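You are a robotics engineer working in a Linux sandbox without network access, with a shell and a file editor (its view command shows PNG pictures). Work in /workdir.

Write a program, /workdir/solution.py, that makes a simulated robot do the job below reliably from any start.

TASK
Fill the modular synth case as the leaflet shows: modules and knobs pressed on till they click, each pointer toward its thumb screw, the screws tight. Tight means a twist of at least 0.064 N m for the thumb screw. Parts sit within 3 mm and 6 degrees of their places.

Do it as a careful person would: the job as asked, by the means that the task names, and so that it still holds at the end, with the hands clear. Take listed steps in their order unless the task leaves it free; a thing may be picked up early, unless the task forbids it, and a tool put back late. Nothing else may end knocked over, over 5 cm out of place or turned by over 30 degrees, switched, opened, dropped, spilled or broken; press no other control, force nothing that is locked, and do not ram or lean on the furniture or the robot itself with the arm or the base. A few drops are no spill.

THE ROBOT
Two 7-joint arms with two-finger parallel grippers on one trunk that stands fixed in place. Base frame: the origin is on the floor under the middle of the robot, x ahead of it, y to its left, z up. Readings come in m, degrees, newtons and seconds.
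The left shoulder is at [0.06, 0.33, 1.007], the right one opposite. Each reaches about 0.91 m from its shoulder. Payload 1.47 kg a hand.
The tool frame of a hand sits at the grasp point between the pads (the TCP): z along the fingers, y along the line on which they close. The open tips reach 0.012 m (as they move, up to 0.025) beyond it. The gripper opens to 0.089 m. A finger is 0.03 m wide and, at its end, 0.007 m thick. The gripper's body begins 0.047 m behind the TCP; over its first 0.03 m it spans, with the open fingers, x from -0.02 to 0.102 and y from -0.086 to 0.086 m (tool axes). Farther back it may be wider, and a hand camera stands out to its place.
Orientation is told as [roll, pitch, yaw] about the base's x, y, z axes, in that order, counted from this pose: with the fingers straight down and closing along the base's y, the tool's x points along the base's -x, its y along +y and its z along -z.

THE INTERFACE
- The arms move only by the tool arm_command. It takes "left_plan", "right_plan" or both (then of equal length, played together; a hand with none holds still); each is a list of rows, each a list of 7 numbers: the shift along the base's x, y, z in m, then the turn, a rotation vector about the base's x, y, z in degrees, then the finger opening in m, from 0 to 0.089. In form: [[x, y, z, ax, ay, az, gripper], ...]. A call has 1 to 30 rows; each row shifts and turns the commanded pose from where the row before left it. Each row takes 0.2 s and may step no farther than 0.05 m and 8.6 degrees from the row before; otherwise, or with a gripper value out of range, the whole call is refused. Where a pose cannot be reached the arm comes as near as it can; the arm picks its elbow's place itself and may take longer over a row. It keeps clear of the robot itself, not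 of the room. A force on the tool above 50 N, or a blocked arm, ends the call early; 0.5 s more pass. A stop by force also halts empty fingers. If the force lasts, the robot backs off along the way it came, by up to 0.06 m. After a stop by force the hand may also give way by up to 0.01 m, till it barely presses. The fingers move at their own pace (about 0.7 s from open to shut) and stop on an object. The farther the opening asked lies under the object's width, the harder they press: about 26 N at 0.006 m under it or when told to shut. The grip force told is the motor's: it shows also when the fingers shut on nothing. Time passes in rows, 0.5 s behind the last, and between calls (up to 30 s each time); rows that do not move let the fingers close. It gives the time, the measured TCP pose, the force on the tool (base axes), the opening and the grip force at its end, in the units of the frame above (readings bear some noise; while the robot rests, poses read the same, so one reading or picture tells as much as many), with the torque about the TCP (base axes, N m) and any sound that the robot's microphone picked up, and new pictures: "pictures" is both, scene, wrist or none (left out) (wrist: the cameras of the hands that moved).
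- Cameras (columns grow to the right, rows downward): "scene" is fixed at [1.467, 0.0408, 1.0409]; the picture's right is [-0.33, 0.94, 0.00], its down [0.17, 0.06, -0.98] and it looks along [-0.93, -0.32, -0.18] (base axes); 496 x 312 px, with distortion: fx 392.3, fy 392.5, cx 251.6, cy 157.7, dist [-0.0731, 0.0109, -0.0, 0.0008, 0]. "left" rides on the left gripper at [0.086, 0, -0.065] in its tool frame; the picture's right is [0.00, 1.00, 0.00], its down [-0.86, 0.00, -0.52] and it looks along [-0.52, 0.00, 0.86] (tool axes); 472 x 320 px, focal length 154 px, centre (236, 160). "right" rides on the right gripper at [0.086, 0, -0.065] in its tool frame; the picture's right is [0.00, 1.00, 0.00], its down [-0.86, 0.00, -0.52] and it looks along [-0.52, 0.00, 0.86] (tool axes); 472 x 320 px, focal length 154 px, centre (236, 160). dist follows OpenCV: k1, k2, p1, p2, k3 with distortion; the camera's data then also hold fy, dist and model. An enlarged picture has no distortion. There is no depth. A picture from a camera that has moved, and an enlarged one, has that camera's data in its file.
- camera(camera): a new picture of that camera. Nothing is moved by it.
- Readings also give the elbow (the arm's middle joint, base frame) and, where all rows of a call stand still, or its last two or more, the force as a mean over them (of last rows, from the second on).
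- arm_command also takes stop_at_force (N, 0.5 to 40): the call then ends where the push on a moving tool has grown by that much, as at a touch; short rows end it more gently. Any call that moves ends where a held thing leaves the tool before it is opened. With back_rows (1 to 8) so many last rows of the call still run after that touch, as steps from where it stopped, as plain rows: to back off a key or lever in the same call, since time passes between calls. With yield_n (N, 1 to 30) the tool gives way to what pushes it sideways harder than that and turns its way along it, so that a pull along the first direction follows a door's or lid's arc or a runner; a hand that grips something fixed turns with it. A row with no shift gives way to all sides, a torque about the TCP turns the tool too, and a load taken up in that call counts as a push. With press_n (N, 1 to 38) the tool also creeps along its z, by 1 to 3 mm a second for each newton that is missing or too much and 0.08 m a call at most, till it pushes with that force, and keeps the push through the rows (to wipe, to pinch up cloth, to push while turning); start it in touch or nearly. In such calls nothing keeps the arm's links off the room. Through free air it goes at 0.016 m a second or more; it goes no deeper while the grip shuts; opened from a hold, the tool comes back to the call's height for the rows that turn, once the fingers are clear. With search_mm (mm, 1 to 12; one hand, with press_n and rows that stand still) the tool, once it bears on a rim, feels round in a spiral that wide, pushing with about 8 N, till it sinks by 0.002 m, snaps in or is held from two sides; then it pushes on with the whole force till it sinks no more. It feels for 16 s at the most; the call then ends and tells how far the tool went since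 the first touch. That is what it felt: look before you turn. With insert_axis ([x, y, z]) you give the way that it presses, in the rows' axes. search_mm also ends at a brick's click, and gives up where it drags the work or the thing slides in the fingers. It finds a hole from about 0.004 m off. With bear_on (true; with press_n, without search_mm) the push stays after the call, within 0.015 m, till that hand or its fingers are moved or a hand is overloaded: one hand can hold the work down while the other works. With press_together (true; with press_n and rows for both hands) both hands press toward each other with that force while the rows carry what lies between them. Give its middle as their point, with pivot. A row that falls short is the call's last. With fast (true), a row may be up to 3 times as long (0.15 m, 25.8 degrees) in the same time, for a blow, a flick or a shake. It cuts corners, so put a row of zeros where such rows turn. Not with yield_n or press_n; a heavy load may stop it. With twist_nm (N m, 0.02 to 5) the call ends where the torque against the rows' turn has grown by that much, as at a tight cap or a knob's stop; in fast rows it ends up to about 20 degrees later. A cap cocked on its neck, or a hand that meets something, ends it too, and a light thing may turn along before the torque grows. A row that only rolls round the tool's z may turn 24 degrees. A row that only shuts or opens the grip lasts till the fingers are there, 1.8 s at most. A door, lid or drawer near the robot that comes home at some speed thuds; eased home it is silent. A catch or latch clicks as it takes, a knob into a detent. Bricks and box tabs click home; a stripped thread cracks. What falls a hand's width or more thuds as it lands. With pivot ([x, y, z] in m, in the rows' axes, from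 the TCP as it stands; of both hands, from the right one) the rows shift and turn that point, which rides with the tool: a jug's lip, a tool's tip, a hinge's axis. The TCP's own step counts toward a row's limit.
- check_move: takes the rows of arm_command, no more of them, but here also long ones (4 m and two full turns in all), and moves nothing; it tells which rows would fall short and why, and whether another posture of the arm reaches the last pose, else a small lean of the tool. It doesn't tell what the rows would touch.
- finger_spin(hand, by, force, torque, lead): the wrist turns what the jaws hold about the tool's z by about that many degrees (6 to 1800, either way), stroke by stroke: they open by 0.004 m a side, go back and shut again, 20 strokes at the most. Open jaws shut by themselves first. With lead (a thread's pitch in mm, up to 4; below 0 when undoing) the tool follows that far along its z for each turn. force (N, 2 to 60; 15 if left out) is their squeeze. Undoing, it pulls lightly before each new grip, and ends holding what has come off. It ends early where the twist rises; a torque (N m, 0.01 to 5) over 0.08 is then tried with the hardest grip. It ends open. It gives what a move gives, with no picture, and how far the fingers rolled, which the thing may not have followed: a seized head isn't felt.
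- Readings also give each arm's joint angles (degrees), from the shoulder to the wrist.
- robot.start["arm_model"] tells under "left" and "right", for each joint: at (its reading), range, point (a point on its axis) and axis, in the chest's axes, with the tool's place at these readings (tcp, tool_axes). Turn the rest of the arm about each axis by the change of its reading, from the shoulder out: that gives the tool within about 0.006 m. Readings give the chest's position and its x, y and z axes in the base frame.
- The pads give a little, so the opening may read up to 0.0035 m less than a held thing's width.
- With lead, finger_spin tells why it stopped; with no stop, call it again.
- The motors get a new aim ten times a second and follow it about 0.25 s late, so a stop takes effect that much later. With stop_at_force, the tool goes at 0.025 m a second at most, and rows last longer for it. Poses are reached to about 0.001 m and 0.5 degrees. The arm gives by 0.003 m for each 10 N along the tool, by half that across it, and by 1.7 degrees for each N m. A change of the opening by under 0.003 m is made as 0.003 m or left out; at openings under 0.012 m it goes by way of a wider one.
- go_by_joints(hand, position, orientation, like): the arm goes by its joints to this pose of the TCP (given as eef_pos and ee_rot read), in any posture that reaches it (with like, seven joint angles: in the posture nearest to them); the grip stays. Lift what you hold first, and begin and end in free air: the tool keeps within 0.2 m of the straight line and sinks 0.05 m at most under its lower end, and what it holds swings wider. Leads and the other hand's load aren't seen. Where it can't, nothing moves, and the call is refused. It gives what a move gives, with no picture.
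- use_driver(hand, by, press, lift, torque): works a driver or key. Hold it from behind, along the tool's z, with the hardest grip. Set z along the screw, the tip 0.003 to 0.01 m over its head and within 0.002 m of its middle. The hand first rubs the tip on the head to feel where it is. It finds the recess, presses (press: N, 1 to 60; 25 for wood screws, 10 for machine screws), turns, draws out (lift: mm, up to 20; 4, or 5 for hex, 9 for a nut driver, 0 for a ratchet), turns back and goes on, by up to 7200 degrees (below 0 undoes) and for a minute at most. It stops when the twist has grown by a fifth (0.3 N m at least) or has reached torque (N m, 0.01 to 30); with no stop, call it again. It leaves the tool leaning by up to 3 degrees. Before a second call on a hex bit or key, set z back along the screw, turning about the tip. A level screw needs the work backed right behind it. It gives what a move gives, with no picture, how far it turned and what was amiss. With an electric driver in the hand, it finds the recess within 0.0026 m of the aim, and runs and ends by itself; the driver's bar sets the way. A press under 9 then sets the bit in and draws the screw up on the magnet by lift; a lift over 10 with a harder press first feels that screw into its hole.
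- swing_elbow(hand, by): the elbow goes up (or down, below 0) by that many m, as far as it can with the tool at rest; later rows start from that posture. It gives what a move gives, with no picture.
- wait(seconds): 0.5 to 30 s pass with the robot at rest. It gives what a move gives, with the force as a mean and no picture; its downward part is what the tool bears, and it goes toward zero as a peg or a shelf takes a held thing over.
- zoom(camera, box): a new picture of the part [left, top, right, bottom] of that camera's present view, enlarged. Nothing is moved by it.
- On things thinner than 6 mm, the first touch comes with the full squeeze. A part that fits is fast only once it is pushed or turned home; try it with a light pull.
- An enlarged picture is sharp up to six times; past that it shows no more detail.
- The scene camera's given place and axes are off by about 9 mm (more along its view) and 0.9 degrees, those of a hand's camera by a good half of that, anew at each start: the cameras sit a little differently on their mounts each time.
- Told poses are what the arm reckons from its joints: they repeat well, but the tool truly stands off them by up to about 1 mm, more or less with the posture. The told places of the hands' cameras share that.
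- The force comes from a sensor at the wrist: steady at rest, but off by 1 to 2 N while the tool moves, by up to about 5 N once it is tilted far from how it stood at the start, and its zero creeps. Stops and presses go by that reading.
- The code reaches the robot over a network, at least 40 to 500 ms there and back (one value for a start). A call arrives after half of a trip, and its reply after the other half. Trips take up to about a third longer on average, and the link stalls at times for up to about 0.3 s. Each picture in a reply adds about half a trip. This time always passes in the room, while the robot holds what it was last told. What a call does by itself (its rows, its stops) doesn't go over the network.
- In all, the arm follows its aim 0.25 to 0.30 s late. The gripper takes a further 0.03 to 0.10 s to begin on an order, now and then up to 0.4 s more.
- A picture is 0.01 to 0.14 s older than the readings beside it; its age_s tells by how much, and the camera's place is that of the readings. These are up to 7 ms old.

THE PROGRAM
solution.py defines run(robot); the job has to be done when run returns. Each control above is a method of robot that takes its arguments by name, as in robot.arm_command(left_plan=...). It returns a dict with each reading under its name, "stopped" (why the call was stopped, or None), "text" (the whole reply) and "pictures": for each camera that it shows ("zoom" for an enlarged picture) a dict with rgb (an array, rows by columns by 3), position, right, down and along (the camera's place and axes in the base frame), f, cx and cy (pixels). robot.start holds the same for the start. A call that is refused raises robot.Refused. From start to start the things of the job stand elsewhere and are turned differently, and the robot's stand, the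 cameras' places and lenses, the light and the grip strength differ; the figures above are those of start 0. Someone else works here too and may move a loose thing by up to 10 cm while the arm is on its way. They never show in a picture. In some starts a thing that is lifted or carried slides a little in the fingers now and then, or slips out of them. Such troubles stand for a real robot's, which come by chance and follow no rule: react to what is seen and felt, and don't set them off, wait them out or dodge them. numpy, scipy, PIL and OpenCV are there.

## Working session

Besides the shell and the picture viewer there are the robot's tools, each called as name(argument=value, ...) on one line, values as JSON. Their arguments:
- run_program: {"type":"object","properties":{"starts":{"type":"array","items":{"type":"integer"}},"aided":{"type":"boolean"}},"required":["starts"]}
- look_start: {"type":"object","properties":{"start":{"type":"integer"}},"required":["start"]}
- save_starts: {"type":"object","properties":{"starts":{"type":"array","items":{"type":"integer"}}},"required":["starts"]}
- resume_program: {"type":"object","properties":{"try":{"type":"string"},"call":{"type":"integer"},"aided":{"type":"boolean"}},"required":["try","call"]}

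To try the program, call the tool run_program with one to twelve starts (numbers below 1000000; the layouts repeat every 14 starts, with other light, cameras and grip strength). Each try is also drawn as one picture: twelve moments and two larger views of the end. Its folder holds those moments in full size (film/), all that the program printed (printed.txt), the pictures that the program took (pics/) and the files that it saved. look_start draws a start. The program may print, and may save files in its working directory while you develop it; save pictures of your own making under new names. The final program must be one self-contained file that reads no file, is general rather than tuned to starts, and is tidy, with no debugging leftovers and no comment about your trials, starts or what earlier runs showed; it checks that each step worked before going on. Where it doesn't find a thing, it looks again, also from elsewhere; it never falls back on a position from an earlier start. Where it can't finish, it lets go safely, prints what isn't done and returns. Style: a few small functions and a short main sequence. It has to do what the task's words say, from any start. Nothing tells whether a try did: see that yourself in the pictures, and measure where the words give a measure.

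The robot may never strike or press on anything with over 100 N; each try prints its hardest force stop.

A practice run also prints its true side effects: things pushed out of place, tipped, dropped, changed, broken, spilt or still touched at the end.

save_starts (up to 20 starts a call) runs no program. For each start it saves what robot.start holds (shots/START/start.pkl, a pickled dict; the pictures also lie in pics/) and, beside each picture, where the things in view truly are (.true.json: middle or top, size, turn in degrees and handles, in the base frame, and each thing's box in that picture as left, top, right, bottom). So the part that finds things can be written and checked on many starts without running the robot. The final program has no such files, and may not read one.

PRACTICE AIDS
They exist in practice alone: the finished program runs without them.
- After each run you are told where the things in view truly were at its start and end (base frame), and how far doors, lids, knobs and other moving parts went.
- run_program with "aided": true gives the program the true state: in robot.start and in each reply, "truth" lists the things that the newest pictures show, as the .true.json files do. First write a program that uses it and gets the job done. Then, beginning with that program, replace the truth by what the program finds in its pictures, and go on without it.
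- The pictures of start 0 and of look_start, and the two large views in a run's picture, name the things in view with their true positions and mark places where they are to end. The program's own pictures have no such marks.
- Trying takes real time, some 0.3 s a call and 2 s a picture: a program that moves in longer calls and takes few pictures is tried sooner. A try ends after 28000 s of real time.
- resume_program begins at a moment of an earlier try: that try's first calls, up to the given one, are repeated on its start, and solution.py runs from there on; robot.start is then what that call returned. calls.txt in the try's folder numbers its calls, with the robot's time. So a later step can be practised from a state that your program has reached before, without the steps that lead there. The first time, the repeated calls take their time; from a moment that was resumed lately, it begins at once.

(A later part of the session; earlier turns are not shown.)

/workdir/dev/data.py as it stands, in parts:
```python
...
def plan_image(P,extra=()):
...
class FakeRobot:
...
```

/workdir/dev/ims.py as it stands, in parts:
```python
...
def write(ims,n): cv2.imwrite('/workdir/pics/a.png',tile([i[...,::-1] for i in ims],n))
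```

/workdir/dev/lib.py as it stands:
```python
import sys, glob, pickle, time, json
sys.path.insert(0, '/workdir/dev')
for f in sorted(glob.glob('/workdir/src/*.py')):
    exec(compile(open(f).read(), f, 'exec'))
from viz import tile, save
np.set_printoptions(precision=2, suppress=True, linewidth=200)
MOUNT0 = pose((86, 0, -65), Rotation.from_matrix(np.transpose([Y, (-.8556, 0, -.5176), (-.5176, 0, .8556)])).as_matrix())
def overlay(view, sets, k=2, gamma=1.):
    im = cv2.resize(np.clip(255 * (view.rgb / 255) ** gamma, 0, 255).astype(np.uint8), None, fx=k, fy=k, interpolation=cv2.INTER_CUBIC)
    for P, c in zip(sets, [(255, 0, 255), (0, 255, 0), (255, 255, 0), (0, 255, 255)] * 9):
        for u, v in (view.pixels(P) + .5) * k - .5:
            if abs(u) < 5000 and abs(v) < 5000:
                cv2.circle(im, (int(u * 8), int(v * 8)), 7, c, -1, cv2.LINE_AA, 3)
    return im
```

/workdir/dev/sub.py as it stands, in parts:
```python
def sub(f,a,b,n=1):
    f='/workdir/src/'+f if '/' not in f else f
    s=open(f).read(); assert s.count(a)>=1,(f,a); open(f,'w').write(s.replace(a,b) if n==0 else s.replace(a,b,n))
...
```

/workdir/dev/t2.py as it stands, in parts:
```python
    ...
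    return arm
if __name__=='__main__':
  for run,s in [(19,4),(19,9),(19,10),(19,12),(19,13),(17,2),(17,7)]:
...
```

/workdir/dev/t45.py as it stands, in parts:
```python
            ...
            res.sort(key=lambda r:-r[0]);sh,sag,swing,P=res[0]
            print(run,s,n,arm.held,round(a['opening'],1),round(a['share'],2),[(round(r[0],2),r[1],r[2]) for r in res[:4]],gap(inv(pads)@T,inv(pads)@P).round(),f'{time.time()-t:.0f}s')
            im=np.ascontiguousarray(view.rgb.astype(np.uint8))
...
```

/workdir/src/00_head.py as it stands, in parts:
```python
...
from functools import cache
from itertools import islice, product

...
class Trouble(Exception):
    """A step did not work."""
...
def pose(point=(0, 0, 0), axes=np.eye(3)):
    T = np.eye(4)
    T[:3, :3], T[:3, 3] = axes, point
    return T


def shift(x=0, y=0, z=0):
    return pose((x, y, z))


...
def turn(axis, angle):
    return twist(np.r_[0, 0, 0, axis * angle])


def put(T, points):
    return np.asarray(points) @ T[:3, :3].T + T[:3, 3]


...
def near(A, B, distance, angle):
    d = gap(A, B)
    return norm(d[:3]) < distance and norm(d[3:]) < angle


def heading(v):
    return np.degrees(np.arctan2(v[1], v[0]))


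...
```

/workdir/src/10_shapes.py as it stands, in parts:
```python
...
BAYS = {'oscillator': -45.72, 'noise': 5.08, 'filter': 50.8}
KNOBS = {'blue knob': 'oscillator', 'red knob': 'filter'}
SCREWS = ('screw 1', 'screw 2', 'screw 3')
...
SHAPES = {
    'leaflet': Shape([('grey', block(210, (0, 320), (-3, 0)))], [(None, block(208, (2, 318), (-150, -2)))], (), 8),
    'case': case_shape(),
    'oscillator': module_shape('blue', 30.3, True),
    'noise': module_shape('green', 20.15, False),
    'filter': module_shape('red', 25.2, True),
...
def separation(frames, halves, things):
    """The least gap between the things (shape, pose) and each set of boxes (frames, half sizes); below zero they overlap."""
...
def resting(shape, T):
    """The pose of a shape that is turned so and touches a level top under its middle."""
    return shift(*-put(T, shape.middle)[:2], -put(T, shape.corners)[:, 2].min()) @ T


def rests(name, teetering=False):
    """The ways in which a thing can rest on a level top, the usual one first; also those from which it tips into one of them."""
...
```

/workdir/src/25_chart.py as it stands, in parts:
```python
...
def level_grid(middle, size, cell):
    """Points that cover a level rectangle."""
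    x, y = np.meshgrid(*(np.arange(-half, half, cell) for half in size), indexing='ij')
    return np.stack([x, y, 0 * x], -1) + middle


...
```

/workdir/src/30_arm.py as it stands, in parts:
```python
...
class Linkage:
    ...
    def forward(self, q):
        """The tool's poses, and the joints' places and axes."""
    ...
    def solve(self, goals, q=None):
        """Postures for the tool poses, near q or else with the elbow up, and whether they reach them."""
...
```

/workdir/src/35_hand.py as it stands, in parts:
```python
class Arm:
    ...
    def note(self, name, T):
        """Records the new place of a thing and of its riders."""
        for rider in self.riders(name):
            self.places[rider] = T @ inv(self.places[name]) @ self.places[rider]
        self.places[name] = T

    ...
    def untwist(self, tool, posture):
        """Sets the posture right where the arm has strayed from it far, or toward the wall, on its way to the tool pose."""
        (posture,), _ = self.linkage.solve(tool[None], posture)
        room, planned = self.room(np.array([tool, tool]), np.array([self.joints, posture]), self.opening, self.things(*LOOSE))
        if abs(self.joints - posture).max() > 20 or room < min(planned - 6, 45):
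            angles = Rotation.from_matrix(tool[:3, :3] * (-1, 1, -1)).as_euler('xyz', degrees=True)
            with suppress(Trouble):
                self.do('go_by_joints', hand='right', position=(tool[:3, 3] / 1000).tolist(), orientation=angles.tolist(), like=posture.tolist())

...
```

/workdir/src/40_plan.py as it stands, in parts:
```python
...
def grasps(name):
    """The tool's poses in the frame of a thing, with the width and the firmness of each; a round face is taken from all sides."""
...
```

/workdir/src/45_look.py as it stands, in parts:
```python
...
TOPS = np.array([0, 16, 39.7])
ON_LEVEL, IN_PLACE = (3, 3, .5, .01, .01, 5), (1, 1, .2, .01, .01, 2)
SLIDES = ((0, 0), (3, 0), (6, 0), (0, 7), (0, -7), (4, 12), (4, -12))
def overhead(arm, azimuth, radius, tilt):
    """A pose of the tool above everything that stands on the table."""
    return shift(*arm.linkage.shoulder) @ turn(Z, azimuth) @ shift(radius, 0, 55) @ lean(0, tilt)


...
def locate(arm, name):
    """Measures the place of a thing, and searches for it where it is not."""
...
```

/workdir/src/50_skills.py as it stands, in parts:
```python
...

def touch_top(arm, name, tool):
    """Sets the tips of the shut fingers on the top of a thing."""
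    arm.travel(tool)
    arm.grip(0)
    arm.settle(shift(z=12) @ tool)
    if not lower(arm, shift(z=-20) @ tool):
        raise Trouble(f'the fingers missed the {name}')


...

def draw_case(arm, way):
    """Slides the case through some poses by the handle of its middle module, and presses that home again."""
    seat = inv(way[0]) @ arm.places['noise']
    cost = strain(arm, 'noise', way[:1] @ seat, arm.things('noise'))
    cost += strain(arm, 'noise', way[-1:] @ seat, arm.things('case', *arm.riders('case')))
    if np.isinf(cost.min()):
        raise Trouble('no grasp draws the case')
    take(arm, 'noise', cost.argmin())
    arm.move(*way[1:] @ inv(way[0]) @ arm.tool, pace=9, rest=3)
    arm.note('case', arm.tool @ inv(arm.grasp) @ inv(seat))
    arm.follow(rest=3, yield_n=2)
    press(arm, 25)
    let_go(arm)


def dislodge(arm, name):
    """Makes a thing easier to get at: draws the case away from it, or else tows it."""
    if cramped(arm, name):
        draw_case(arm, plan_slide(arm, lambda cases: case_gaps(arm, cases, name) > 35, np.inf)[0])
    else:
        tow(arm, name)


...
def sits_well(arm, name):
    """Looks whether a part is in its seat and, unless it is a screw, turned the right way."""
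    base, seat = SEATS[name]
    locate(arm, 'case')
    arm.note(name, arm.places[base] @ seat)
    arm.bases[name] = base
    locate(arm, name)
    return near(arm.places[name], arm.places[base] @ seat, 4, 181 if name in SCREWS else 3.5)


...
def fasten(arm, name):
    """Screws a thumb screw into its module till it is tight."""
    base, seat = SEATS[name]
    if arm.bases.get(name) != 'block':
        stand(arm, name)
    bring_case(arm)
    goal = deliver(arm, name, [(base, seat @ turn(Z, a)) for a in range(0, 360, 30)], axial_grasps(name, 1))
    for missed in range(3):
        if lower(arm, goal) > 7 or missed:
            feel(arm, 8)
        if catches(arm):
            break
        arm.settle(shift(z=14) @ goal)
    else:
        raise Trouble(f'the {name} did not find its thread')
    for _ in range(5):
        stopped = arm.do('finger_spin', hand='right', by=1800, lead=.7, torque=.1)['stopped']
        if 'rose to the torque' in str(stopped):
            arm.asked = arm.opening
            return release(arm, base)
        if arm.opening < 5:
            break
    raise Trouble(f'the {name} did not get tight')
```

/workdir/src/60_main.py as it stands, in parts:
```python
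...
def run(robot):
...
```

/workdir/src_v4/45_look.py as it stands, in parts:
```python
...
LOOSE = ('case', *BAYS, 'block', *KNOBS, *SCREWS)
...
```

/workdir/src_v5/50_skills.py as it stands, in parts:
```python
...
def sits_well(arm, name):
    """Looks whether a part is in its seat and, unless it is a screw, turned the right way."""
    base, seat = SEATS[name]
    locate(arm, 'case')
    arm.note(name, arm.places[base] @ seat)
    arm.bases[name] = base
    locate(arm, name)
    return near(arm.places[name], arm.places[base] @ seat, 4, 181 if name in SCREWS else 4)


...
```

```bash
cd /workdir && cat dev/t30.py dev/t38.py dev/ims.py | head -120; cat dev/data.py | head -40; cat shots/0/pics/*scene*.true.json | head -c 1500
```

```text
from t2 import *
import time,collections
for n in BAYS:
    t=time.time();g=grasps(n);print(n,len(g[0]),collections.Counter(g[1].tolist()),round(time.time()-t,1))
I=ims(34,int(sys.argv[1]));a=[i for i in I.values() if i['name']=='oscillator' and i['held']][0]
rng=np.random.default_rng(1)
for k in range(8):
    arm=state(a,0);arm.held=None
    arm.bench = ConvexHull(np.vstack([put(arm.places[name], SHAPES[name].corners) for name in LOOSE])[:, :2]).equations
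    name=list(BAYS)[k%3];sh=SHAPES[name]
    way=resting(sh,[turn(X,-168),turn(Y,140),turn(X,-168),turn(Y,-140)][k%4])
    while True:
        T=shift(rng.uniform(480,800),rng.uniform(-300,50),arm.places['table'][2,3])@turn(Z,rng.uniform(0,360))@way
        if separation((T@sh.frames)[None],sh.halves,arm.things(name,'table'))[0]>5: break
    arm.places[name]=T;t=time.time()
    try: r=plan(arm,name,[SEATS[name]])
    except Trouble as e: r=None;print(e)
    if not r: print(k,name,T[:2,3].round(),'none');continue
    g,(base,seat),last=r;G,w,c=[v[g] for v in grasps(name)];A=T@G;B=arm.places[base]@seat@G
    tl=lambda T: round(np.degrees(np.arccos(np.clip(-T[2,2],-1,1))))
    print(k,name,T[:2,3].round(),'w',w,'c',round(c,2),tl(A),tl(B),'up',seat[2,:3].round(2),round(time.time()-t,1),flush=True)
from t2 import *
import time
rng=np.random.default_rng(int(sys.argv[1]))
res={}
for s in range(504,518):
    try: I=ims(42,s)
    except Exception: continue
    first=I[min(I)]['places']
    cands=[i for i in I.values() if i['name'] in SCREWS and not i['held'] and len([b for b in BAYS if b in state(i,0).bases])==3]
    a=cands[rng.integers(len(cands))]
    full=[i for i in I.values() if all(n in i['places'] for n in LOOSE)][0]['places']
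    for other in ('case','case'):
        arm=state(a,0);arm.held=None
        arm.bench = ConvexHull(np.vstack([put(full[name], SHAPES[name].corners) for name in LOOSE])[:, :2]).equations
        for n in SCREWS:
            if n not in arm.bases and arm.places[n][2,2]>.9: arm.bases[n]='block'
        name=a['name']; arm.bases.pop(name,None)
        shape=SHAPES[name]; c=put(arm.places[other],SHAPES[other].middle)
        while True:
            p=c+rng.uniform(-1,1,3)*(SHAPES[other].radius+20); p[2]=arm.places['table'][2,3]
            T=shift(*p)@turn(Z,rng.uniform(0,360))@rests(name)[0]
            g=separation(T[None,None]@shape.frames,shape.halves,[(SHAPES[other],arm.places[other])])[0]
            if -.3<g<2 and separation(T[None,None]@shape.frames,shape.halves,arm.things(name,'table'))[0]>-.3: break
        arm.places[name]=T
        ok=np.isfinite(strain(arm,name,[T],arm.things(name))).any()
        try: plan_tow(arm,name); tw=True
        except Trouble: tw=False
        sl=None
        if cramped(arm,name):
            try: w,b=plan_slide(arm,lambda cases: case_gaps(arm, cases, name) > 35, np.inf); sl=(len(w),b)
            except Trouble: sl=False
        print(s,other,'grasp',ok,'tow',tw,'slide',sl,p.round(),flush=True)
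from data import *
def ims(run,s): return {i['n']:i for i in pickle.load(open(f'/workdir/runs/{run:03d}_start{s}/ims.pkl','rb'))}
def view_of(i):
    rgb=cv2.imdecode(i['raw'],1)[...,::-1]
    return View(dict(rgb=rgb,f=i['f'],cx=i['centre'][0]+.5,cy=i['centre'][1]+.5),i['camera'],(hand_shape(round(i['opening'],1)),i['tool']))
def crop(v,P,half=110,k=3,gamma=.7,sets=()):
    im=overlay(v,sets,k,gamma);u,w=((v.pixels(P)+.5)*k).astype(int)
    im=np.pad(im,((half*k,)*2,(half*k,)*2,(0,0)))
    return im[w:w+2*half*k,u:u+2*half*k]
def write(ims,n): cv2.imwrite('/workdir/pics/a.png',tile([i[...,::-1] for i in ims],n))
from lib import *
def truths(s):
    seen={}
    for c in ['scene','left','right']:
        for t in json.load(open(f'/workdir/shots/{s}/pics/000_{c}.true.json'))['things']:
            seen[(t['name'],tuple(t['centre']))]=t
    return list(seen.values())
def places_of(tr):
    P={'table':shift(z=730)};k=0
    for t in tr:
        c=np.array(t['centre'])*1000;n=t['name'];yaw=t['yaw']
        if 'leaflet' in n:
            L=shift(*c[:2],730)@turn(Z,yaw)@shift(y=-97);P['leaflet']=L@turn(X,56);P['wall']=shift(*L[:3,3])@turn(Z,180)
        elif 'case' in n: P['case']=shift(*c[:2],730)@turn(Z,yaw)
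        elif n.endswith('module'):
            if t['tilt']<10: P[n.split()[0]]=shift(*c[:2],730)@turn(Z,yaw)
            else: P[n.split()[0]]=shift(*c)@turn(Z,yaw)@turn(Y,-t['tilt'])@shift(z=-26)
        elif 'knob' in n: P[n]=shift(*c[:2],730)@turn(Z,yaw)
        elif n=='thumb screw':
            k+=1;P[f'screw {k}']=shift(*c)@turn(Z,yaw)@turn(Y,90)@shift(z=-2.5)
        elif n=='screw block': P['block']=shift(*c[:2],730)@turn(Z,yaw)
    return P
def load(s):
    f=glob.glob(f'/workdir/runs/01[23]_start{s}/log.pkl')[0]
    return pickle.load(open(f,'rb'))
def plan_image(P,extra=()):
    im=np.full((620,760,3),255,np.uint8)
    def px(p): return np.c_[240-p[:,1],980-p[:,0]].round().astype(np.int32)
    col={'case':(90,60,30),'oscillator':(0,0,255),'noise':(0,160,0),'filter':(255,0,0),'blue knob':(0,0,255),'red knob':(255,0,0),'block':(200,150,50),'leaflet':(150,150,150)}
    for r in (600,700,800): cv2.circle(im,(570,920),r,(220,220,220),1)
    cv2.line(im,(0,575),(760,575),(0,0,0),1)
    for n,T in P.items():
        if n in('table','wall'): continue
        S=SHAPES[n]
        for F,h in zip(S.frames,S.halves):
            c=put(T@F,np.array(list(product(*zip(-h,h)))))
            cv2.polylines(im,[cv2.convexHull(px(c))],True,col.get(n,(0,0,0)),1,cv2.LINE_AA)
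        if n in BAYS: cv2.circle(im,tuple(px(put(T,[(0,56,32)]))[0].tolist()),3,(0,0,0),-1)
        if n=='case':
            for x in BAYS.values(): cv2.circle(im,tuple(px(put(T,[(x,56,32)]))[0].tolist()),3,(0,0,0),-1)
{"time_s": 0.0, "things": [{"name": "modular synth case", "centre": [0.758, -0.198, 0.752], "size": [0.238, 0.138, 0.044], "yaw": -63.0, "tilt": 0, "foot_top_z": [0.73, 0.774], "box": [196, 215, 324, 262]}, {"name": "oscillator module", "centre": [0.587, -0.245, 0.756], "size": [0.06, 0.128, 0.052], "yaw": -178.0, "tilt": 0, "foot_top_z": [0.73, 0.782], "box": [232, 199, 289, 220]}, {"name": "noise module", "centre": [0.921, -0.282, 0.756], "size": [0.04, 0.128, 0.052], "yaw": 174.0, "tilt": 0, "foot_top_z": [0.73, 0.782], "box": [142, 246, 217, 285]}, {"name": "filter module", "centre": [0.479, -0.23, 0.756], "size": [0.05, 0.128, 0.052], "yaw": -155.0, "tilt": 0, "foot_top_z": [0.73, 0.782], "box": [254, 189, 304, 211]}, {"name": "thumb screw", "centre": [0.628, -0.421, 0.738], "size": [0.016, 0.016, 0.021], "yaw": -29.0, "tilt": 90, "foot_top_z": [0.73, 0.746], "box": [186, 210, 194, 217]}, {"name": "thumb screw", "centre": [0.679, -0.392, 0.738], "size": [0.016, 0.016, 0.021], "yaw": 66.0, "tilt": 90, "foot_top_z": [0.73, 0.746], "box": [187, 217, 195, 225]}, {"name": "thumb screw", "centre": [0.578, -0.42, 0.738], "size": [0.016, 0.016, 0.021], "yaw": 106.0, "tilt": 90, "foot_top_z": [0.73, 0.746], "box": [194, 206, 204, 212]}, {"name": "blue knob", "centre": [0.499, -0.454, 0.738], "size": [0.02, 0.02, 0.017], "yaw": 6.0, "tilt": 0, "foot_top_z": [0.73, 0.747], "box": [198, 196, 204, 203]}, {"name": "red knob", "centre": [0.422, -0.411, 0.738], "size": [0.02, 0.02, 0.01
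```

```bash
cd /workdir/dev && python - <<'E'
from sub import *
sub('45_look.py',"(1, 1, .2, .01, .01, 2)","(1, 1, .2, .01, .01, 5)")
sub('50_skills.py',"181 if name in SCREWS else 3.5)","181 if name in SCREWS else 4)")
E
cd .. && ./build.sh && cd dev && cat lib.py | head -30; cat > t51.py <<'E'
from t2 import *
for s in range(14):
    I=ims(46 if s<12 else 42,700+s if s<12 else 504+s) if (s<12 or os.path.exists(f'/workdir/runs/042_start{504+s}')) else None
    if I is None: continue
    P=[i for i in I.values() if i['name']=='case' and all(n in i['places'] for n in LOOSE)][-1]['places']
    P=[i for i in I.values() if i['name']=='oscillator' and i['held']][0]['places']
    y0=P['block'][1,3];out=[]
    for n in LOOSE:
        m=put(P[n],SHAPES[n].middle)
        g=separation((P[n]@SHAPES[n].frames)[None],SHAPES[n].halves,[(SHAPES[k],P[k]) for k in (*LOOSE,'leaflet') if k!=n])[0]
        out.append(f"{n[:3]} {m[0]:.0f},{m[1]-y0:.0f}"+(f"@{heading(P[n][:,1])-90:.0f}" if n in('case',*BAYS) else '')+('L' if n in BAYS and P[n][2,2]<.5 else '')+f"/{g:.0f}")
    print(s,f'{y0:.0f}',' '.join(o for o in out if o[:3]!='blo'))
E
OMP_NUM_THREADS=1 python t51.py
```

```text
loads
import sys, glob, pickle, time, json
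sys.path.insert(0, '/workdir/dev')
for f in sorted(glob.glob('/workdir/src/*.py')):
    exec(compile(open(f).read(), f, 'exec'))
from viz import tile, save
np.set_printoptions(precision=2, suppress=True, linewidth=200)
MOUNT0 = pose((86, 0, -65), Rotation.from_matrix(np.transpose([Y, (-.8556, 0, -.5176), (-.5176, 0, .8556)])).as_matrix())
def overlay(view, sets, k=2, gamma=1.):
    im = cv2.resize(np.clip(255 * (view.rgb / 255) ** gamma, 0, 255).astype(np.uint8), None, fx=k, fy=k, interpolation=cv2.INTER_CUBIC)
    for P, c in zip(sets, [(255, 0, 255), (0, 255, 0), (255, 255, 0), (0, 255, 255)] * 9):
        for u, v in (view.pixels(P) + .5) * k - .5:
            if abs(u) < 5000 and abs(v) < 5000:
                cv2.circle(im, (int(u * 8), int(v * 8)), 7, c, -1, cv2.LINE_AA, 3)
    return im
0 -372 cas 759,175@-63/20 osc 587,128@-178/24 noi 922,90@-184/28 fil 480,142@-154/24 blu 500,-81/21 red 422,-39/37 scr 628,-48/24 scr 679,-20/41 scr 579,-48/18
1 -270 cas 744,97@-169/26 osc 558,154@-179/15 noi 932,-30@-180/29 fil 487,150@-180/15 blu 771,-74/28 red 708,-76/26 scr 588,-58/30 scr 475,-61/32 scr 528,250/25
2 -220 cas 776,99@-180/12 osc 701,248@-161/12 noi 740,-42@88L/20 fil 503,315@-146/80 blu 608,-48/26 red 569,138/37 scr 606,87/34 scr 502,-60/30 scr 440,-10/23
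3 -272 cas 741,165@2/20 osc 569,204@-177/21 noi 713,35@88L/20 fil 490,208@-176/21 blu 441,-97/23 red 722,-26/22 scr 471,-55/23 scr 560,-69/35 scr 832,-39/68
4 -173 cas 701,60@-88/20 osc 570,155@-7/22 noi 872,42@-145L/41 fil 455,105@-180/21 blu 555,-61/20 red 600,-75/23 scr 593,11/4 scr 444,-56/30 scr 417,-138/60
5 -372 cas 702,164@-97/24 osc 557,114@-182/22 noi 908,212@-198L/69 fil 455,172@-159/23 blu 490,-47/19 red 573,-82/20 scr 729,-16/39 scr 438,-28/23 scr 470,69/32
6 -273 cas 749,72@-169/20 osc 553,103@-183/19 noi 930,0@-180/22 fil 492,278@-201/45 blu 704,-76/26 red 419,14/36 scr 532,-76/21 scr 578,-57/22 scr 719,194/43
7 -270 cas 770,31@-92/23 osc 568,131@3/21 noi 907,70@-4L/21 fil 472,108@-197/21 blu 521,-76/24 red 665,128/25 scr 632,84/20 scr 478,-53/23 scr 690,198/38
8 -272 cas 727,193@77/22 osc 583,199@-183/21 noi 870,-22@-250L/25 fil 457,118@-193/24 blu 726,4/49 red 626,-67/33 scr 557,309/36 scr 633,-10/31 scr 761,-77/26
9 -373 cas 739,87@-180/23 osc 565,118@-180/17 noi 917,122@4L/28 fil 492,140@-180/17 blu 615,-69/23 red 698,311/142 scr 731,-38/41 scr 664,-38/29 scr 537,-67/21
10 -373 cas 749,188@-74/28 osc 575,207@-165/24 noi 910,40@-171/25 fil 480,112@-184/21 blu 437,210/28 red 683,-11/56 scr 486,-72/36 scr 784,29/27 scr 416,77/24
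11 -373 cas 687,56@88/22 osc 670,284@-177/29 noi 883,152@53L/54 fil 545,210@-180/21 blu 545,-58/24 red 545,100/18 scr 432,-40/29 scr 552,63/18 scr 497,-52/21
12 -172 cas 806,171@-16/22 osc 610,231@-5/27 noi 757,-5@-83L/44 fil 492,240@-26/21 blu 430,86/63 red 624,78/32 scr 619,14/23 scr 632,-55/47 scr 567,63/28
13 -272 cas 754,36@5/21 osc 585,220@-159/24 noi 930,-20@-193/29 fil 465,225@-189/29 blu 734,-71/21 red 425,-132/40 scr 589,-52/22 scr 484,-74/21 scr 703,243/73
```

```bash
cd /workdir/dev && cat > mc.py <<'E'
"""Kinematic dry run of the whole logic on made-up layouts: python mc.py from to [reach]"""
import lib as L
from t2 import *
import collections
REACH=float(sys.argv[3]) if len(sys.argv)>3 else 875
def layout(seed):
    rng=np.random.default_rng(seed);y0=rng.choice([-372,-272,-222,-172],p=[.35,.35,.1,.2]);z=729.5
    P={'table':shift(z=z)};B=shift(690+rng.uniform(0,15),y0-212+rng.uniform(0,12),z)@turn(Z,180+rng.normal())@shift(y=-97)
    P['leaflet']=B@turn(X,56);P['wall']=shift(*B[:3,3])@turn(Z,180);P['fence']=P['wall']@rests('leaflet')[0]
    P['block']=shift(525,y0,z)@turn(Z,180)
    U=rng.uniform
    def draw(n):
        if n=='case': return shift(U(685,810),y0+U(30,200),z)@turn(Z,90*rng.integers(4)+rng.normal()*15)
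        if n in('oscillator','filter'): return shift(U(550,680) if n[0]=='o' else U(450,550),y0+U(100,310),z)@turn(Z,180*(rng.random()<.75)+rng.normal()*15)@rests(n)[0]
        if n=='noise':
            return shift(U(700,935),y0+U(-50,215),z)@(turn(Z,U(0,360))@rests(n)[rng.integers(1,3)] if rng.random()<.6 else turn(Z,180*(rng.random()<.75)+rng.normal()*12)@rests(n)[0])
        return shift(U(415,835),y0+(U(-135,315) if rng.random()<.5 else U(-85,20)),z)@turn(Z,U(0,360))@rests(n)[0]
    for n in ('case',*BAYS,*KNOBS,*SCREWS):
        for _ in range(400):
            T=draw(n);S=SHAPES[n]
            g=separation((T@S.frames)[None],S.halves,[(SHAPES[k],P[k]) for k in P if k not in('table','wall','fence')])[0]
            m=put(T,S.middle)
            if g>18 and np.hypot(m[0]-60,m[1]+330)<(REACH if n=='noise' else 800 if n=='case' else 775) and put(T,S.corners)[:,0].max()<990 and (n!='noise' or g<70): break
        else: return layout(seed+10**6)
        P[n]=T
    return P
LOG=[]
class Dry(Arm):
    def follow(s,*path,pace=45,rest=0,**o):
        for T in path:
            q,ok=s.linkage.solve(T[None],s.joints)
            if not ok[0]:
                q2,ok=s.linkage.solve(T[None])
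                if ok[0]: q=q2
            s.joints=q[0];s.tool=T.copy() if ok[0] else s.linkage.forward(q)[0][0]
        return dict(stopped=None)
    def grip(s,o): s.asked=o;s.opening=o or s.expect
    def view(s,*a): return True
    def do(s,c,**a):
        if c=='go_by_joints': s.joints=np.array(a['like'])
        return dict(stopped='rose to the torque')
def recognise(arm,name,view):
    T=arm.places[name]
    if name not in arm.bases and name not in('case','block'):
        ways=rests(name);S=SHAPES[name];round_=name not in BAYS
        k=int(np.argmax([(-abs(np.arccos(w[2,2].clip(-1,1))-np.arccos(T[2,2].clip(-1,1))) if round_ else w[2,:3]@T[2,:3]) for w in ways]))
        up=ways[k][2,:3]
        if round_:
            h=T[2,:2]/(norm(T[2,:2])+1e-9);up=np.r_[h*norm(up[:2]),up[2]]
        if norm(up)>.5 and up@T[2,:3]<.995:
            R=Rotation.align_vectors([Z],[T[:3,:3]@up])[0].as_matrix()
            T=shift(*put(T,S.middle)[:2],729.5)@resting(S,pose(axes=R@T[:3,:3]))
    return T,.9
def lower(arm,goal,force=3):
    if arm.asked==0 and not arm.held: arm.follow(shift(z=20)@goal);return 20
    arm.follow(shift(z=max(0,729.5-put(goal@inv(arm.grasp),SHAPES[arm.held].corners)[:,2].min()) if arm.held else 0)@goal)
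    return 0 if near(arm.tool,goal,6,2) else 99
def press(arm,f): arm.sounds+='snap'
def wrap(n,f):
    g0=getattr(L,n)
    def g(arm,*a,**k): f(arm,*a);return g0(arm,*a,**k)
    setattr(L,n,g)
def _take(arm,name,g): arm.expect=grasps(name)[1][g];LOG.append(name[0]+name[-1])
wrap('take',_take);wrap('tow',lambda arm,n:LOG.append('TOW'));wrap('draw_case',lambda arm,w:LOG.append(f'DRAW{len(w)}'))
wrap('touch_top',lambda arm,*a:setattr(arm,'expect',0))
L.recognise=recognise;L.lower=lower;L.press=press;L.refit=L.check_hold=L.feel=lambda *a:None;L.catches=lambda a:True
def guesses(arm,name): yield arm.places[name]
L.guesses=guesses
_init=L.Trouble.__init__
def init(s,*a): _init(s,*a);LOG.append('!'+a[0])
L.Trouble.__init__=init
def dry(seed):
    LOG.clear();P=layout(seed);t=time.time()
    def ready(arm):
        arm.places=dict(P);arm.grid=level_grid(arm.linkage.shoulder+(620,170,0),(330,440),2.5);arm.grid[...,2]=729.5;arm.expect=0
        arm.bench=ConvexHull(np.vstack([put(P[n],SHAPES[n].corners) for n in LOOSE])[:,:2]).equations
        arm.joints=arm.linkage.solve(overhead(arm,21,480,10)[None])[0][0];arm.tool=overhead(arm,21,480,10);dry.arm=arm
    L.get_ready=ready;L.Arm=Dry;L.park=lambda a:None
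    L.run(FakeRobot(0))
    short=[k if n==1 else f'{k}x{n}' for k,n in ((k,len(list(g))) for k,g in __import__('itertools').groupby(LOG))]
    print(seed,'OK' if len(dry.arm.fast)==8 else 'FAIL',f'{time.time()-t:.0f}s',' '.join(short)[:400],flush=True)
if __name__=='__main__':
    for seed in range(int(sys.argv[1]),int(sys.argv[2])): dry(seed)
E
grep -n "class FakeRobot" -A6 *.py | head -12; OMP_NUM_THREADS=1 timeout 500 python mc.py 0 4
```

```text
data.py:49:class FakeRobot:
data.py-50-    def __init__(s,n): s.start=pickle.load(open(f'/workdir/shots/{n}/start.pkl','rb'))
data.py-51-def fake(n):
data.py-52-    arm=Arm(FakeRobot(n));arm.places=places_of(truths(n));arm.grid=level_grid((680,-160,730),(330,440),2.5)
data.py-53-    arm.bench=ConvexHull(np.vstack([put(T,SHAPES[k].corners)[:,:2] for k,T in arm.places.items() if k not in('wall','table','leaflet')])).equations
data.py-54-    return arm
data.py-55-def describe(arm,name,g,seat):
0 OK 136s or nex2 fr s3x2 s2x2 s1x2 rb DRAW16 ne s1 s2 s3 bb rb
1 OK 74s or nex2 fr s3x2 s2x2 s1x2 s2 s3 bb rb
2 OK 16s or nex2 fr s3 s2 s1 DRAW10 ne s1 s2 s3 bb rb
3 OK 78s or nex3 fr s3x2 s2x2 s1x2 s2 s3 bb rb
```

```bash
cd /workdir/dev && (OMP_NUM_THREADS=1 nohup python mc.py 4 44 > /tmp/mc_a.txt 2>&1 &) ; (OMP_NUM_THREADS=1 nohup python mc.py 44 84 > /tmp/mc_b.txt 2>&1 &) ; sleep 570; cat /tmp/mc_a.txt /tmp/mc_b.txt
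```

```text
4 OK 111s orx2 nex2 fr s3 s2x2 s1x2 DRAW12 ne s1 s2 s3 bb rb
5 OK 13s or ne fr s3 s2 s1x2 s2 s3 bb rb
6 OK 16s or nex2 fr s3 s2 s1 DRAW13 ne s1 s2 s3 bb rb
7 OK 13s or ne fr s3 s2 s1 DRAW10 ne s1 s2 s3 bb rb
8 OK 74s or nex2 fr s3 s2x2 s1x2 DRAW13 ne s1 s2 s3 bb rb
9 OK 19s or nex3 fr s3 s2 s1 DRAW23 ne s1 s2 s3 bb rb
10 OK 43s orx2 nex2 fr s3x2 s2 s1x2 s2 s3 bb rb
11 OK 14s or nex2 fr s3 s2 s1x2 s2 s3 bb rb
12 OK 42s or ne fr s3 s2 s1x2 DRAW6 ne s1 s2 s3 bb rb
13 OK 18s or nex2 fr s3 s2 s1 DRAW14 ne s1 s2 s3 bb rb
14 OK 17s or nex2 fr s3 s2 s1 DRAW19 ne s1 s2 s3 bb rb
15 OK 44s or ne fr s3 s2x2 s1 DRAW10 ne s1 s2 s3 bb rb
16 OK 17s or nex2 fr s3 s2 s1 DRAW7 ne s1 s2 s3 bb rb
17 OK 78s or nex2 fr s3x2 s2x2 s1 DRAW10 ne s1 s2 s3 bb rb
44 OK 74s or ne fr s3x2 s2 s1 DRAW6 ne s1 s2 s3 bb rb
45 OK 13s or ne fr s3 s2 s1 DRAW10 ne s1 s2 s3 bb rb
46 OK 76s or TOW nex2 fr s3x2 s2x2 s1 rb DRAW19 ne s1 s2 s3 bb rb
47 OK 13s or ne fr s3 s2 s1 DRAW20 ne s1 s2 s3 bb rb
48 OK 13s or ne fr s3 s2 s1 DRAW10 ne s1 s2 s3 bb rb
49 OK 69s or ne fr s3x2 s2x2 s1 bb DRAW9 ne s1 s2 s3 bb rb
50 OK 43s or nex2 fr s3x2 s2 s1 DRAW7 ne s1 s2 s3 bb rb
51 OK 42s or ne fr s3x2 s2 s1 DRAW16 ne s1 s2 s3 bb rb
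52 OK 44s or ne fr s3x2 s2 s1 rb DRAW15 ne s1 s2 s3 bb rb
53 OK 43s or ne fr s3x2 s2 s1x2 s2 s3 bb rb
54 OK 47s or TOW nex2 fr s3 s2 s1x3 s2 s3 bb rb
55 OK 46s or nex2 fr s3x2 s2 s1 DRAW9 ne s1 s2 s3 bb rb
```

```bash
cd /workdir && grep -h "TROUBLE" runs/03[3-9]*/trace.txt runs/04*/trace.txt | sed 's/^[^!]*!! TROUBLE //; s/row [0-9]*/row/; s/; the comm.*//; s/screw [123]/screw/' | sort | uniq -c | sort -rn | head -40
```

```text
    186 dropped
     74 the screw was not found
     36 the screw is out of reach
     20 the screw was taken anew too often
     17 the noise was taken anew too often
     16 a move was stopped in row (right hand): the held thing left the tool
     14 the screw is no longer where it was
     14 the hand did not get to its place
     13 the blue knob is no longer where it was
     11 the oscillator is no longer where it was
      6 the noise is out of reach
      6 the filter is no longer where it was
      5 the red knob is no longer where it was
      4 the fingers missed the oscillator
      4 the case is no longer where it was
      3 the noise is no longer where it was
      3 the noise does not sit well in the fingers
      2 the red knob was taken anew too often
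      2 the red knob did not click
      2 the hand met something on its way to the screw
      2 the hand met something on its way to the noise
      2 the fingers missed the noise
      2 the fingers did not get the screw
      2 the fingers did not get the blue knob
      2 the blue knob does not sit well in the fingers
      2 the blue knob did not get on its shaft
      1 there is no room to turn the hand
      1 the screw slipped out
      1 the screw did not get into the block
      1 the red knob does not sit well in the fingers
      1 the oscillator was not found
      1 the noise did not get down on the table
      1 the hand met something on its way to the red knob
      1 the hand met something on its way to the filter
      1 the hand met something on its way to the blue knob
      1 the fingers missed the filter
      1 the fingers did not get the noise
      1 the filter was taken anew too often
      1 the filter does not sit well in the fingers
```

```bash
cd /workdir && grep -l "case is no longer" runs/*/trace.txt; for f in $(grep -l "case is no longer" runs/0[3-4]*/trace.txt); do echo $f; grep -B3 -A14 "case is no longer" $f | grep -v "SWING\|go_by" | sed 's/  */ /g' | cut -c1-150 | head -22; done; sleep 200; cat /tmp/mc_a.txt /tmp/mc_b.txt | grep -c OK;  cat /tmp/mc_a.txt /tmp/mc_b.txt | grep "FAIL\|!\|Error"
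```

```text
runs/033_start213/trace.txt
runs/044_start601/trace.txt
runs/045_start617/trace.txt
runs/033_start213/trace.txt
[483 t981] fit 154 screw 1 held 0.96 [615.6 -68. 814.4] d [ 0.9 0.6 -0.1 0.2 -0.3 1.1]
[485 t984] fit 155 oscillator 0.52 [ 616. -125.8 762.4] d [-0.6 -1.1 0. 0. -0. -0.7]
[485 t984] fit 156 case 0.54 [ 662.6 -124.4 751.1] d [ 0.3 -0.8 0.1 0. 0. 0.2]
[485 t984] !! TROUBLE the case is no longer where it was
[485 t984] recover q [ 14. 37. 14. 91. -10. 53. 1.]
[491 t997] * arm_command {'stop_at_force': 3} | stop: stopped in row 8 : touch | heard: None F [0.5, -0.6, -0.1] T [0.1, 0.03, -0.03] p [0.5593, -0.27
[491 t997] let_go q [ 1. 24. 5. 121. -4. 36. 10.]
[492 t998] * arm_command {'yield_n': 2} | stop: | heard: None F [0.2, -0.7, -0.2] T [0.09, 0.04, -0.03] p [0.5593, -0.2736, 0.7732] w 0.016 q [1.2, 23
[494 t1001] locate case q [ 1. 20. 6. 121. -3. 39. 9.]
[497 t1004] fit 157 case 0.96 [ 662.5 -123.8 751. ] d [ 0.2 -0.2 -0. -0. 0. -0. ]
[497 t1004] fasten screw 1 q [ 7. 13. 12. 119. -5. 34. 4.]
[497 t1004] locate screw 1 q [ 7. 13. 12. 119. -5. 34. 4.]
[500 t1010] fit 158 screw 1 0.95 [ 560.6 -273.4 747.8] d [ 0.2 0.3 0.1 -0. 0. 0.4]
[500 t1010] plan screw 1 w16 c0.67 t0@-6 > t1@31 oscillator [614.6 -69.1 796.3] True 1.1s
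[505 t1019] fit 159 screw 1 0.93 [ 560.5 -273.6 747.9] d [-0.1 -0.2 0.1 0. 0. -0.1]
[513 t1033] fit 160 screw 1 held 0.97 [614.5 -69.5 804.8] d [ 0. -0. -0.1 0.2 0.3 1.3]
[517 t1039] fit 161 oscillator 0.65 [ 615.5 -125.5 762.5] d [-1.2 -0.6 0.1 -0. -0. -0.6]
[518 t1039] fit 162 screw 1 held 0.96 [615.2 -68.6 794.4] d [-0.1 0. -0.1 0.2 0.2 -0.4]
runs/044_start601/trace.txt
[1155 t2257] fit 235 red knob held 0.94 [ 804.6 -193.9 813.5] d [-0. -0.1 0.6 -0.1 0.1 1.1]
[1157 t2259] fit 236 filter 0.36 [ 810.3 -210.4 761.7] d [ 0.2 0.4 -0. 0. -0. 0.7]
[1157 t2259] fit 237 case 0.37 [ 762.1 -226. 750.4] d [-0.4 0.4 -0. -0. -0. -0.9]
[1157 t2259] !! TROUBLE the case is no longer where it was
[1157 t2259] recover q [ 16. 56. -12. 62. 18. 44. -18.]
[1165 t2274] * arm_command {'stop_at_force': 3} | stop: stopped in row 19 : touch | heard: None F [-1.7, -0.1, 2.3] T [-0.07, -0.13, -0.06] p [0.5799,
[1165 t2274] let_go q [ 10. 25. 4. 130. 34. 8. -51.]
[1166 t2275] * arm_command {'yield_n': 2} | stop: | heard: None F [-1.4, 0.0, 1.7] T [-0.07, -0.13, -0.05] p [0.58, -0.2296, 0.7601] w 0.0197 q [9.6, 
[1168 t2277] push_on red knob q [ 12. 21. 0. 131. 31. 11. -48.]
[1168 t2277] locate case q [ 12. 21. 0. 131. 31. 11. -48.]
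[1173 t2283] fit 238 case 0.96 [ 759. -227.8 751.6] d [-3.5 -1.3 1.2 0.1 -1. 0.6]
[1173 t2283] locate red knob q [ 24. 26. -17. 101. 11. 39. -7.]
[1176 t2288] fit 239 red knob 0.90 [ 576.2 -231.8 738.5] d [-0.5 -0.2 -0.4 0.2 0.1 -0.4]
[1176 t2288] plan red knob w20 c0.46 t20@46 > t20@35 filter [ 803.1 -192.6 802.7] True 3.5s
[1184 t2302] fit 240 red knob 0.98 [ 576.8 -231.7 738.5] d [ 0.6 0.1 0. -0. 0. -0.4]
[1192 t2314] fit 241 red knob held 0.96 [ 800.4 -194.8 812.7] d [ 0.1 -0. -0.5 -1. 1.1 0.7]
[1194 t2316] fit 242 filter 0.89 [ 806. -210.7 763.7] d [-0.3 1. -0.1 0. 0. 0.2]
[1195 t2316] fit 243 red knob held 0.97 [ 799.5 -194.7 805.4] d [ 0.1 -0. 0.1 -0.3 -0. 0.3]
runs/045_start617/trace.txt
[717 t1640] fit 194 blue knob held 0.87 [ 806.5 -180.2 814.3] d [ 0. -0.1 -0.1 -0.1 -0.3 0.8]
[721 t1645] fit 195 oscillator 0.51 [ 803.1 -161.8 760. ] d [-0.9 0. -0. 0. 0. -1.5]
[721 t1645] fit 196 case 0.43 [ 759.7 -165.6 749.6] d [ 0.1 0.9 0.3 0. -0. 0.4]
[721 t1645] !! TROUBLE the case is no longer where it was
[721 t1645] recover q [ -3. 62. 29. 57. -34. 50. -159.]
[735 t1671] * arm_command {'stop_at_force': 3} | stop: stopped in row 19 : touch | heard: None F [0.3, 1.6, 0.3] T [-0.24, 0.02, 0.03] p [0.5719, -0.1
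[735 t1671] let_go q [ 10. 35. 0. 104. 23. 52. 51.]
[736 t1672] * arm_command {'yield_n': 2} | stop: | heard: None F [0.1, 1.5, 0.1] T [-0.24, 0.0, 0.03] p [0.5719, -0.1773, 0.7605] w 0.0196 q [10.2, 34
[738 t1675] push_on blue knob q [ 10. 32. -0. 104. 22. 54. 52.]
[738 t1675] locate case q [ 10. 32. -0. 104. 22. 54. 52.]
[743 t1682] fit 197 case 0.96 [ 751. -167.6 751.2] d [-8.7 -1.1 1.8 0. -1.6 -0.8]
[743 t1682] locate blue knob q [10. 27. 4. 99. -2. 39. 2.]
[746 t1687] fit 198 blue knob 0.90 [ 573.5 -180.5 738.4] d [-0.5 -0. -0.2 0. -0.2 -1.4]
[746 t1687] plan blue knob w20 c0.62 t10@138 > t10@20 oscillator [ 797. -181.3 800.9] True 2.0s
[752 t1698] fit 199 blue knob 0.92 [ 573.8 -180.2 738.4] d [ 0.3 0.3 0. 0. -0. 0.9]
[763 t1714] fit 200 blue knob held 0.83 [ 796.7 -180.9 813. ] d [ 0. -0. -0.7 0.5 -0.5 -0.5]
[766 t1717] fit 201 oscillator 0.56 [ 796.2 -163.3 763.3] d [1.1 0.2 0.2 0. 0. 0.3]
[767 t1717] fit 202 blue knob held 0.82 [ 796.3 -181.2 804.7] d [ 0. 0. -0. 0.1 -0. -0.2]
--
[947 t2009] fit 236 red knob held 0.91 [ 700.3 -180.6 812.7] d [-0. -0. -0.1 -0.5 0.3 0.6]
[951 t2014] fit 237 filter 0.48 [ 697.6 -163.1 762.7] d [-0.7 -0.9 0. 0. -0. -0.8]
[951 t2014] fit 238 case 0.52 [ 746.3 -159.4 749.3] d [-2.9 -0.9 0. -0. -0. -0.5]
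35
20 FAIL 17s or TOWx6 !the noise was taken anew too often TOWx6 !the noise was taken anew too often TOWx6 !the noise was taken anew too often TOWx6 !the noise was taken anew too often TOWx6 !the noise was taken anew too often TOWx6 !the noise was taken anew too often TOWx6 !the noise was taken anew too often
```

```bash
cd /workdir && grep -n "case\|TROUBLE\|DROP\|fit.*oscillator\|fit.*filter\|fit.*noise" runs/045_start617/trace.txt | sed 's/  */ /g' | cut -c1-130 | awk -F'[][ ]' '$2>430' | head -90
```

```text
259:[451 t806] bring_case q [ 45. 39. -6. 116. -60. 84. 156.]
260:[451 t806] locate case q [ 45. 39. -6. 116. -60. 84. 156.]
261:[461 t821] fit 152 case 0.95 [ 744. -173.2 751.1] d [ 0.2 -0.3 0.1 -0. -0. -0.1]
262:[461 t821] draw_case q [ -1. 24. 16. 103. -10. 39. 7.]
263:[467 t830] fit 153 noise 0.95 [ 738.1 -174.5 763. ] d [-0.8 -0.3 0.1 0. -0. 0.1]
269:[475 t843] locate case q [ 8. 46. 12. 75. -10. 58. 17.]
270:[479 t848] fit 154 case 0.96 [ 704.2 -168.4 751. ] d [ 2.4 0.3 -0.6 0.1 1. 1. ]
276:[502 t882] fit 158 oscillator 0.59 [ 748.2 -163.5 763. ] d [-1. 0.4 0. -0. -0. 0.2]
288:[520 t1059] locate case q [ 7. 58. 4. 53. -3. 68. 2.]
289:[525 t1065] fit 160 case 0.95 [ 704.4 -168.8 751.1] d [ 0.3 -0.4 0.1 0. -0. -0.2]
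293:[527 t1068] bring_case q [ 5. 27. 4. 101. -3. 36. 2.]
294:[527 t1068] locate case q [ 5. 27. 4. 101. -3. 36. 2.]
295:[529 t1070] fit 162 case 0.96 [ 704.3 -168.7 751.1] d [-0.1 0.1 -0. 0. 0. 0.1]
301:[549 t1098] fit 166 noise 0.84 [ 698.5 -169. 763.2] d [ 0.2 0.3 0.1 0. -0. -0.7]
311:[560 t1258] locate case q [ 6. 45. 4. 77. -2. 59. 6.]
312:[564 t1262] fit 168 case 0.96 [ 704.3 -169.2 751. ] d [-0. -0.5 -0.1 -0. -0. -0.1]
316:[566 t1265] bring_case q [ 5. 19. 5. 115. -2. 32. 2.]
317:[566 t1265] locate case q [ 5. 19. 5. 115. -2. 32. 2.]
318:[568 t1267] fit 170 case 0.97 [ 704.2 -169.1 751.2] d [-0.1 0.1 0.1 -0. 0. 0.1]
324:[585 t1291] fit 174 filter 0.79 [ 653. -173. 763.2] d [-0.4 0.8 0.2 0. -0. 0.3]
333:[595 t1437] locate case q [ 27. 37. -21. 92. 15. 54. 115.]
334:[603 t1448] fit 176 case 0.97 [ 703.7 -169.4 751.2] d [-0.5 -0.3 -0. -0. 0. 0. ]
338:[605 t1450] locate case q [ 10. 11. -1. 125. -0. 28. 0.]
339:[607 t1452] fit 178 case 0.96 [ 703.8 -169.1 751.2] d [ 0.1 0.3 0.1 0. -0. -0. ]
344:[628 t1488] DROP blue knob [ 573.3 -180.5 729.2] [ 573.2 -180.7 831. ]
345:[628 t1488] !! TROUBLE dropped
350:[632 t1493] bring_case q [ 6. 20. 12. 111. -5. 50. -37.]
351:[632 t1493] locate case q [ 6. 20. 12. 111. -5. 50. -37.]
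352:[635 t1496] fit 181 case 0.96 [ 703.8 -169.4 751.2] d [ 0. -0.4 -0.1 -0. -0. -0. ]
359:[650 t1534] !! TROUBLE the blue knob is no longer where it was
364:[654 t1539] locate case q [ 18. 21. -2. 116. -0. 43. 14.]
365:[657 t1542] fit 186 case 0.97 [ 703.9 -169.3 751.3] d [0.1 0.2 0.1 0. 0. 0. ]
370:[666 t1562] !! TROUBLE the blue knob is no longer where it was
375:[670 t1567] bring_case q [ 17. 21. -0. 116. -1. 42. 15.]
376:[670 t1567] locate case q [ 17. 21. -0. 116. -1. 42. 15.]
377:[673 t1570] fit 189 case 0.97 [ 704. -169.4 751.2] d [ 0.1 -0.1 -0.1 -0. 0. 0. ]
380:[676 t1574] draw_case q [ 14. 3. 2. 142. 0. 20. -0.]
381:[682 t1584] fit 191 noise 0.92 [ 697.8 -169.6 763.1] d [-0.4 0.2 -0.1 0. 0. 0.1]
392:[721 t1645] fit 195 oscillator 0.51 [ 803.1 -161.8 760. ] d [-0.9 0. -0. 0. 0. -1.5]
393:[721 t1645] fit 196 case 0.43 [ 759.7 -165.6 749.6] d [ 0.1 0.9 0.3 0. -0. 0.4]
394:[721 t1645] !! TROUBLE the case is no longer where it was
400:[738 t1675] locate case q [ 10. 32. -0. 104. 22. 54. 52.]
401:[743 t1682] fit 197 case 0.96 [ 751. -167.6 751.2] d [-8.7 -1.1 1.8 0. -1.6 -0.8]
407:[766 t1717] fit 201 oscillator 0.56 [ 796.2 -163.3 763.3] d [1.1 0.2 0.2 0. 0. 0.3]
418:[791 t1759] locate case q [ 9. 57. 5. 55. -4. 52. 2.]
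419:[795 t1764] fit 203 case 0.97 [ 750.8 -167.2 750.7] d [-0.2 0.4 -0.4 -0. 0. -0. ]
423:[797 t1767] locate case q [ 8. 36. 5. 86. -4. 44. 2.]
424:[799 t1769] fit 205 case 0.96 [ 751.2 -167.7 751.2] d [ 0.4 -0.5 0.5 -0. 0. 0.1]
429:[819 t1802] DROP red knob [ 617.5 -137.6 729.2] [ 617.5 -137.2 831.1]
430:[819 t1802] !! TROUBLE dropped
435:[823 t1807] bring_case q [22. 29. -4. 96. 3. 54. 58.]
436:[823 t1807] locate case q [22. 29. -4. 96. 3. 54. 58.]
437:[827 t1812] fit 208 case 0.96 [ 750.7 -167.7 751. ] d [-0.5 -0. -0.3 0. -0. -0.1]
438:[827 t1812] draw_case q [ 9. 25. 4. 101. -2. 39. 1.]
439:[832 t1820] fit 209 noise 0.90 [ 744.6 -168. 762.9] d [ 0.1 -0.2 -0. -0. 0. -0.1]
445:[840 t1832] locate case q [16. 42. 2. 83. -3. 50. 14.]
446:[844 t1836] fit 210 case 0.97 [ 702.3 -161.2 751. ] d [ 2. 0.4 -0.3 0.1 0.6 0.5]
468:[881 t1909] !! TROUBLE the hand met something on its way to the red knob
473:[885 t1913] locate case q [ 12. 24. 9. 112. -6. 45. 5.]
474:[888 t1916] fit 228 case 0.98 [ 702.4 -161.1 750.8] d [ 0. 0.1 -0.1 -0. 0. 0.1]
479:[896 t1935] !! TROUBLE the red knob is no longer where it was
484:[900 t1940] bring_case q [ 14. 24. 8. 112. -5. 45. 19.]
485:[900 t1940] locate case q [ 14. 24. 8. 112. -5. 45. 19.]
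486:[903 t1943] fit 231 case 0.97 [ 701.9 -161.1 751. ] d [-0.5 -0. 0.2 0. 0. -0. ]
489:[906 t1947] draw_case q [ 9. 5. 12. 140. -3. 20. 2.]
490:[913 t1957] fit 233 noise 0.91 [ 695.8 -161.6 762.9] d [-0. -0.1 -0. -0. -0. -0.4]
503:[951 t2014] fit 237 filter 0.48 [ 697.6 -163.1 762.7] d [-0.7 -0.9 0. 0. -0. -0.8]
504:[951 t2014] fit 238 case 0.52 [ 746.3 -159.4 749.3] d [-2.9 -0.9 0. -0. -0. -0.5]
505:[951 t2014] !! TROUBLE the case is no longer where it was
511:[965 t2037] locate case q [ 37. 30. -17. 110. 12. 41. 38.]
512:[969 t2042] fit 239 case 0.88 [ 746. -158.4 750. ] d [-3.1 0.1 0.7 -0. -0. -0.3]
520:[1001 t2090] fit 243 filter 1.00 [ 694.8 -161.9 763.3] d [-0.4 0. -0.1 -0. -0. -0.3]
531:[1022 t2120] locate case q [12. 44. 2. 75. -2. 61. 1.]
532:[1025 t2123] fit 245 case 0.96 [ 745.7 -158.7 751. ] d [-0.3 -0.3 1. 0. -1.6 -0.2]
```

```bash
cd /workdir/dev && python - <<'E'
from sub import *
sub('50_skills.py',"    arm.note('case', arm.tool @ inv(arm.grasp) @ inv(seat))\n","    arm.note('case', way[-1])\n")
sub('50_skills.py',"> 35, np.inf)[0])\n","> 35, np.inf)[0])\n        locate(arm, 'case')\n")
E
sed -n 40,48p data.py; cat > t52.py <<'E'
import sys; a=sys.argv[1:]; sys.argv=sys.argv[:1]
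from mc import *
write([plan_image({k:v for k,v in layout(int(s)).items() if k!='fence'}) for s in a],2)
for s in a: P=layout(int(s)); print(s,P['noise'].round(2), P['case'][:2,3])
E
OMP_NUM_THREADS=1 python t52.py 20;  cat /tmp/mc_a.txt /tmp/mc_b.txt | grep -c OK;  cat /tmp/mc_a.txt /tmp/mc_b.txt | grep "FAIL\|!\|Error" | cut -c1-200
```

```text
            for x in BAYS.values(): cv2.circle(im,tuple(px(put(T,[(x,56,32)]))[0].tolist()),3,(0,0,0),-1)
    return im
def cal(D):
    L=[l for l in D['log'] if l['tag']=='fing'];M=L[0]['mount']
    views=[View(l,M,(hand_shape(l['opening']),np.eye(4))) for l in L]
    x,share=align(lambda x:[(v,v.hand[0],M@inv(M@twist(x)),[]) for v in views],[5]*3+[.3]*3,(12,8,8,4,4,2,2,1,1,.5,.5,.3,.3))
    return M@twist(x)
def views_of(D,M,tag):
    return [View(l,l['tool']@M,(hand_shape(round(l['opening'],1)),l['tool'])) for l in D['log'] if l['tag']==tag or l['tag'][0]==tag]
20 [[  -0.06   -0.69   -0.72  934.49]
 [   0.06   -0.72    0.69 -417.74]
 [  -1.      0.      0.09  746.97]
 [   0.      0.      0.      1.  ]] [ 736.15 -329.82]
35
20 FAIL 17s or TOWx6 !the noise was taken anew too often TOWx6 !the noise was taken anew too often TOWx6 !the noise was taken anew too often TOWx6 !the noise was taken anew too often TOWx6 !the noise 
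```

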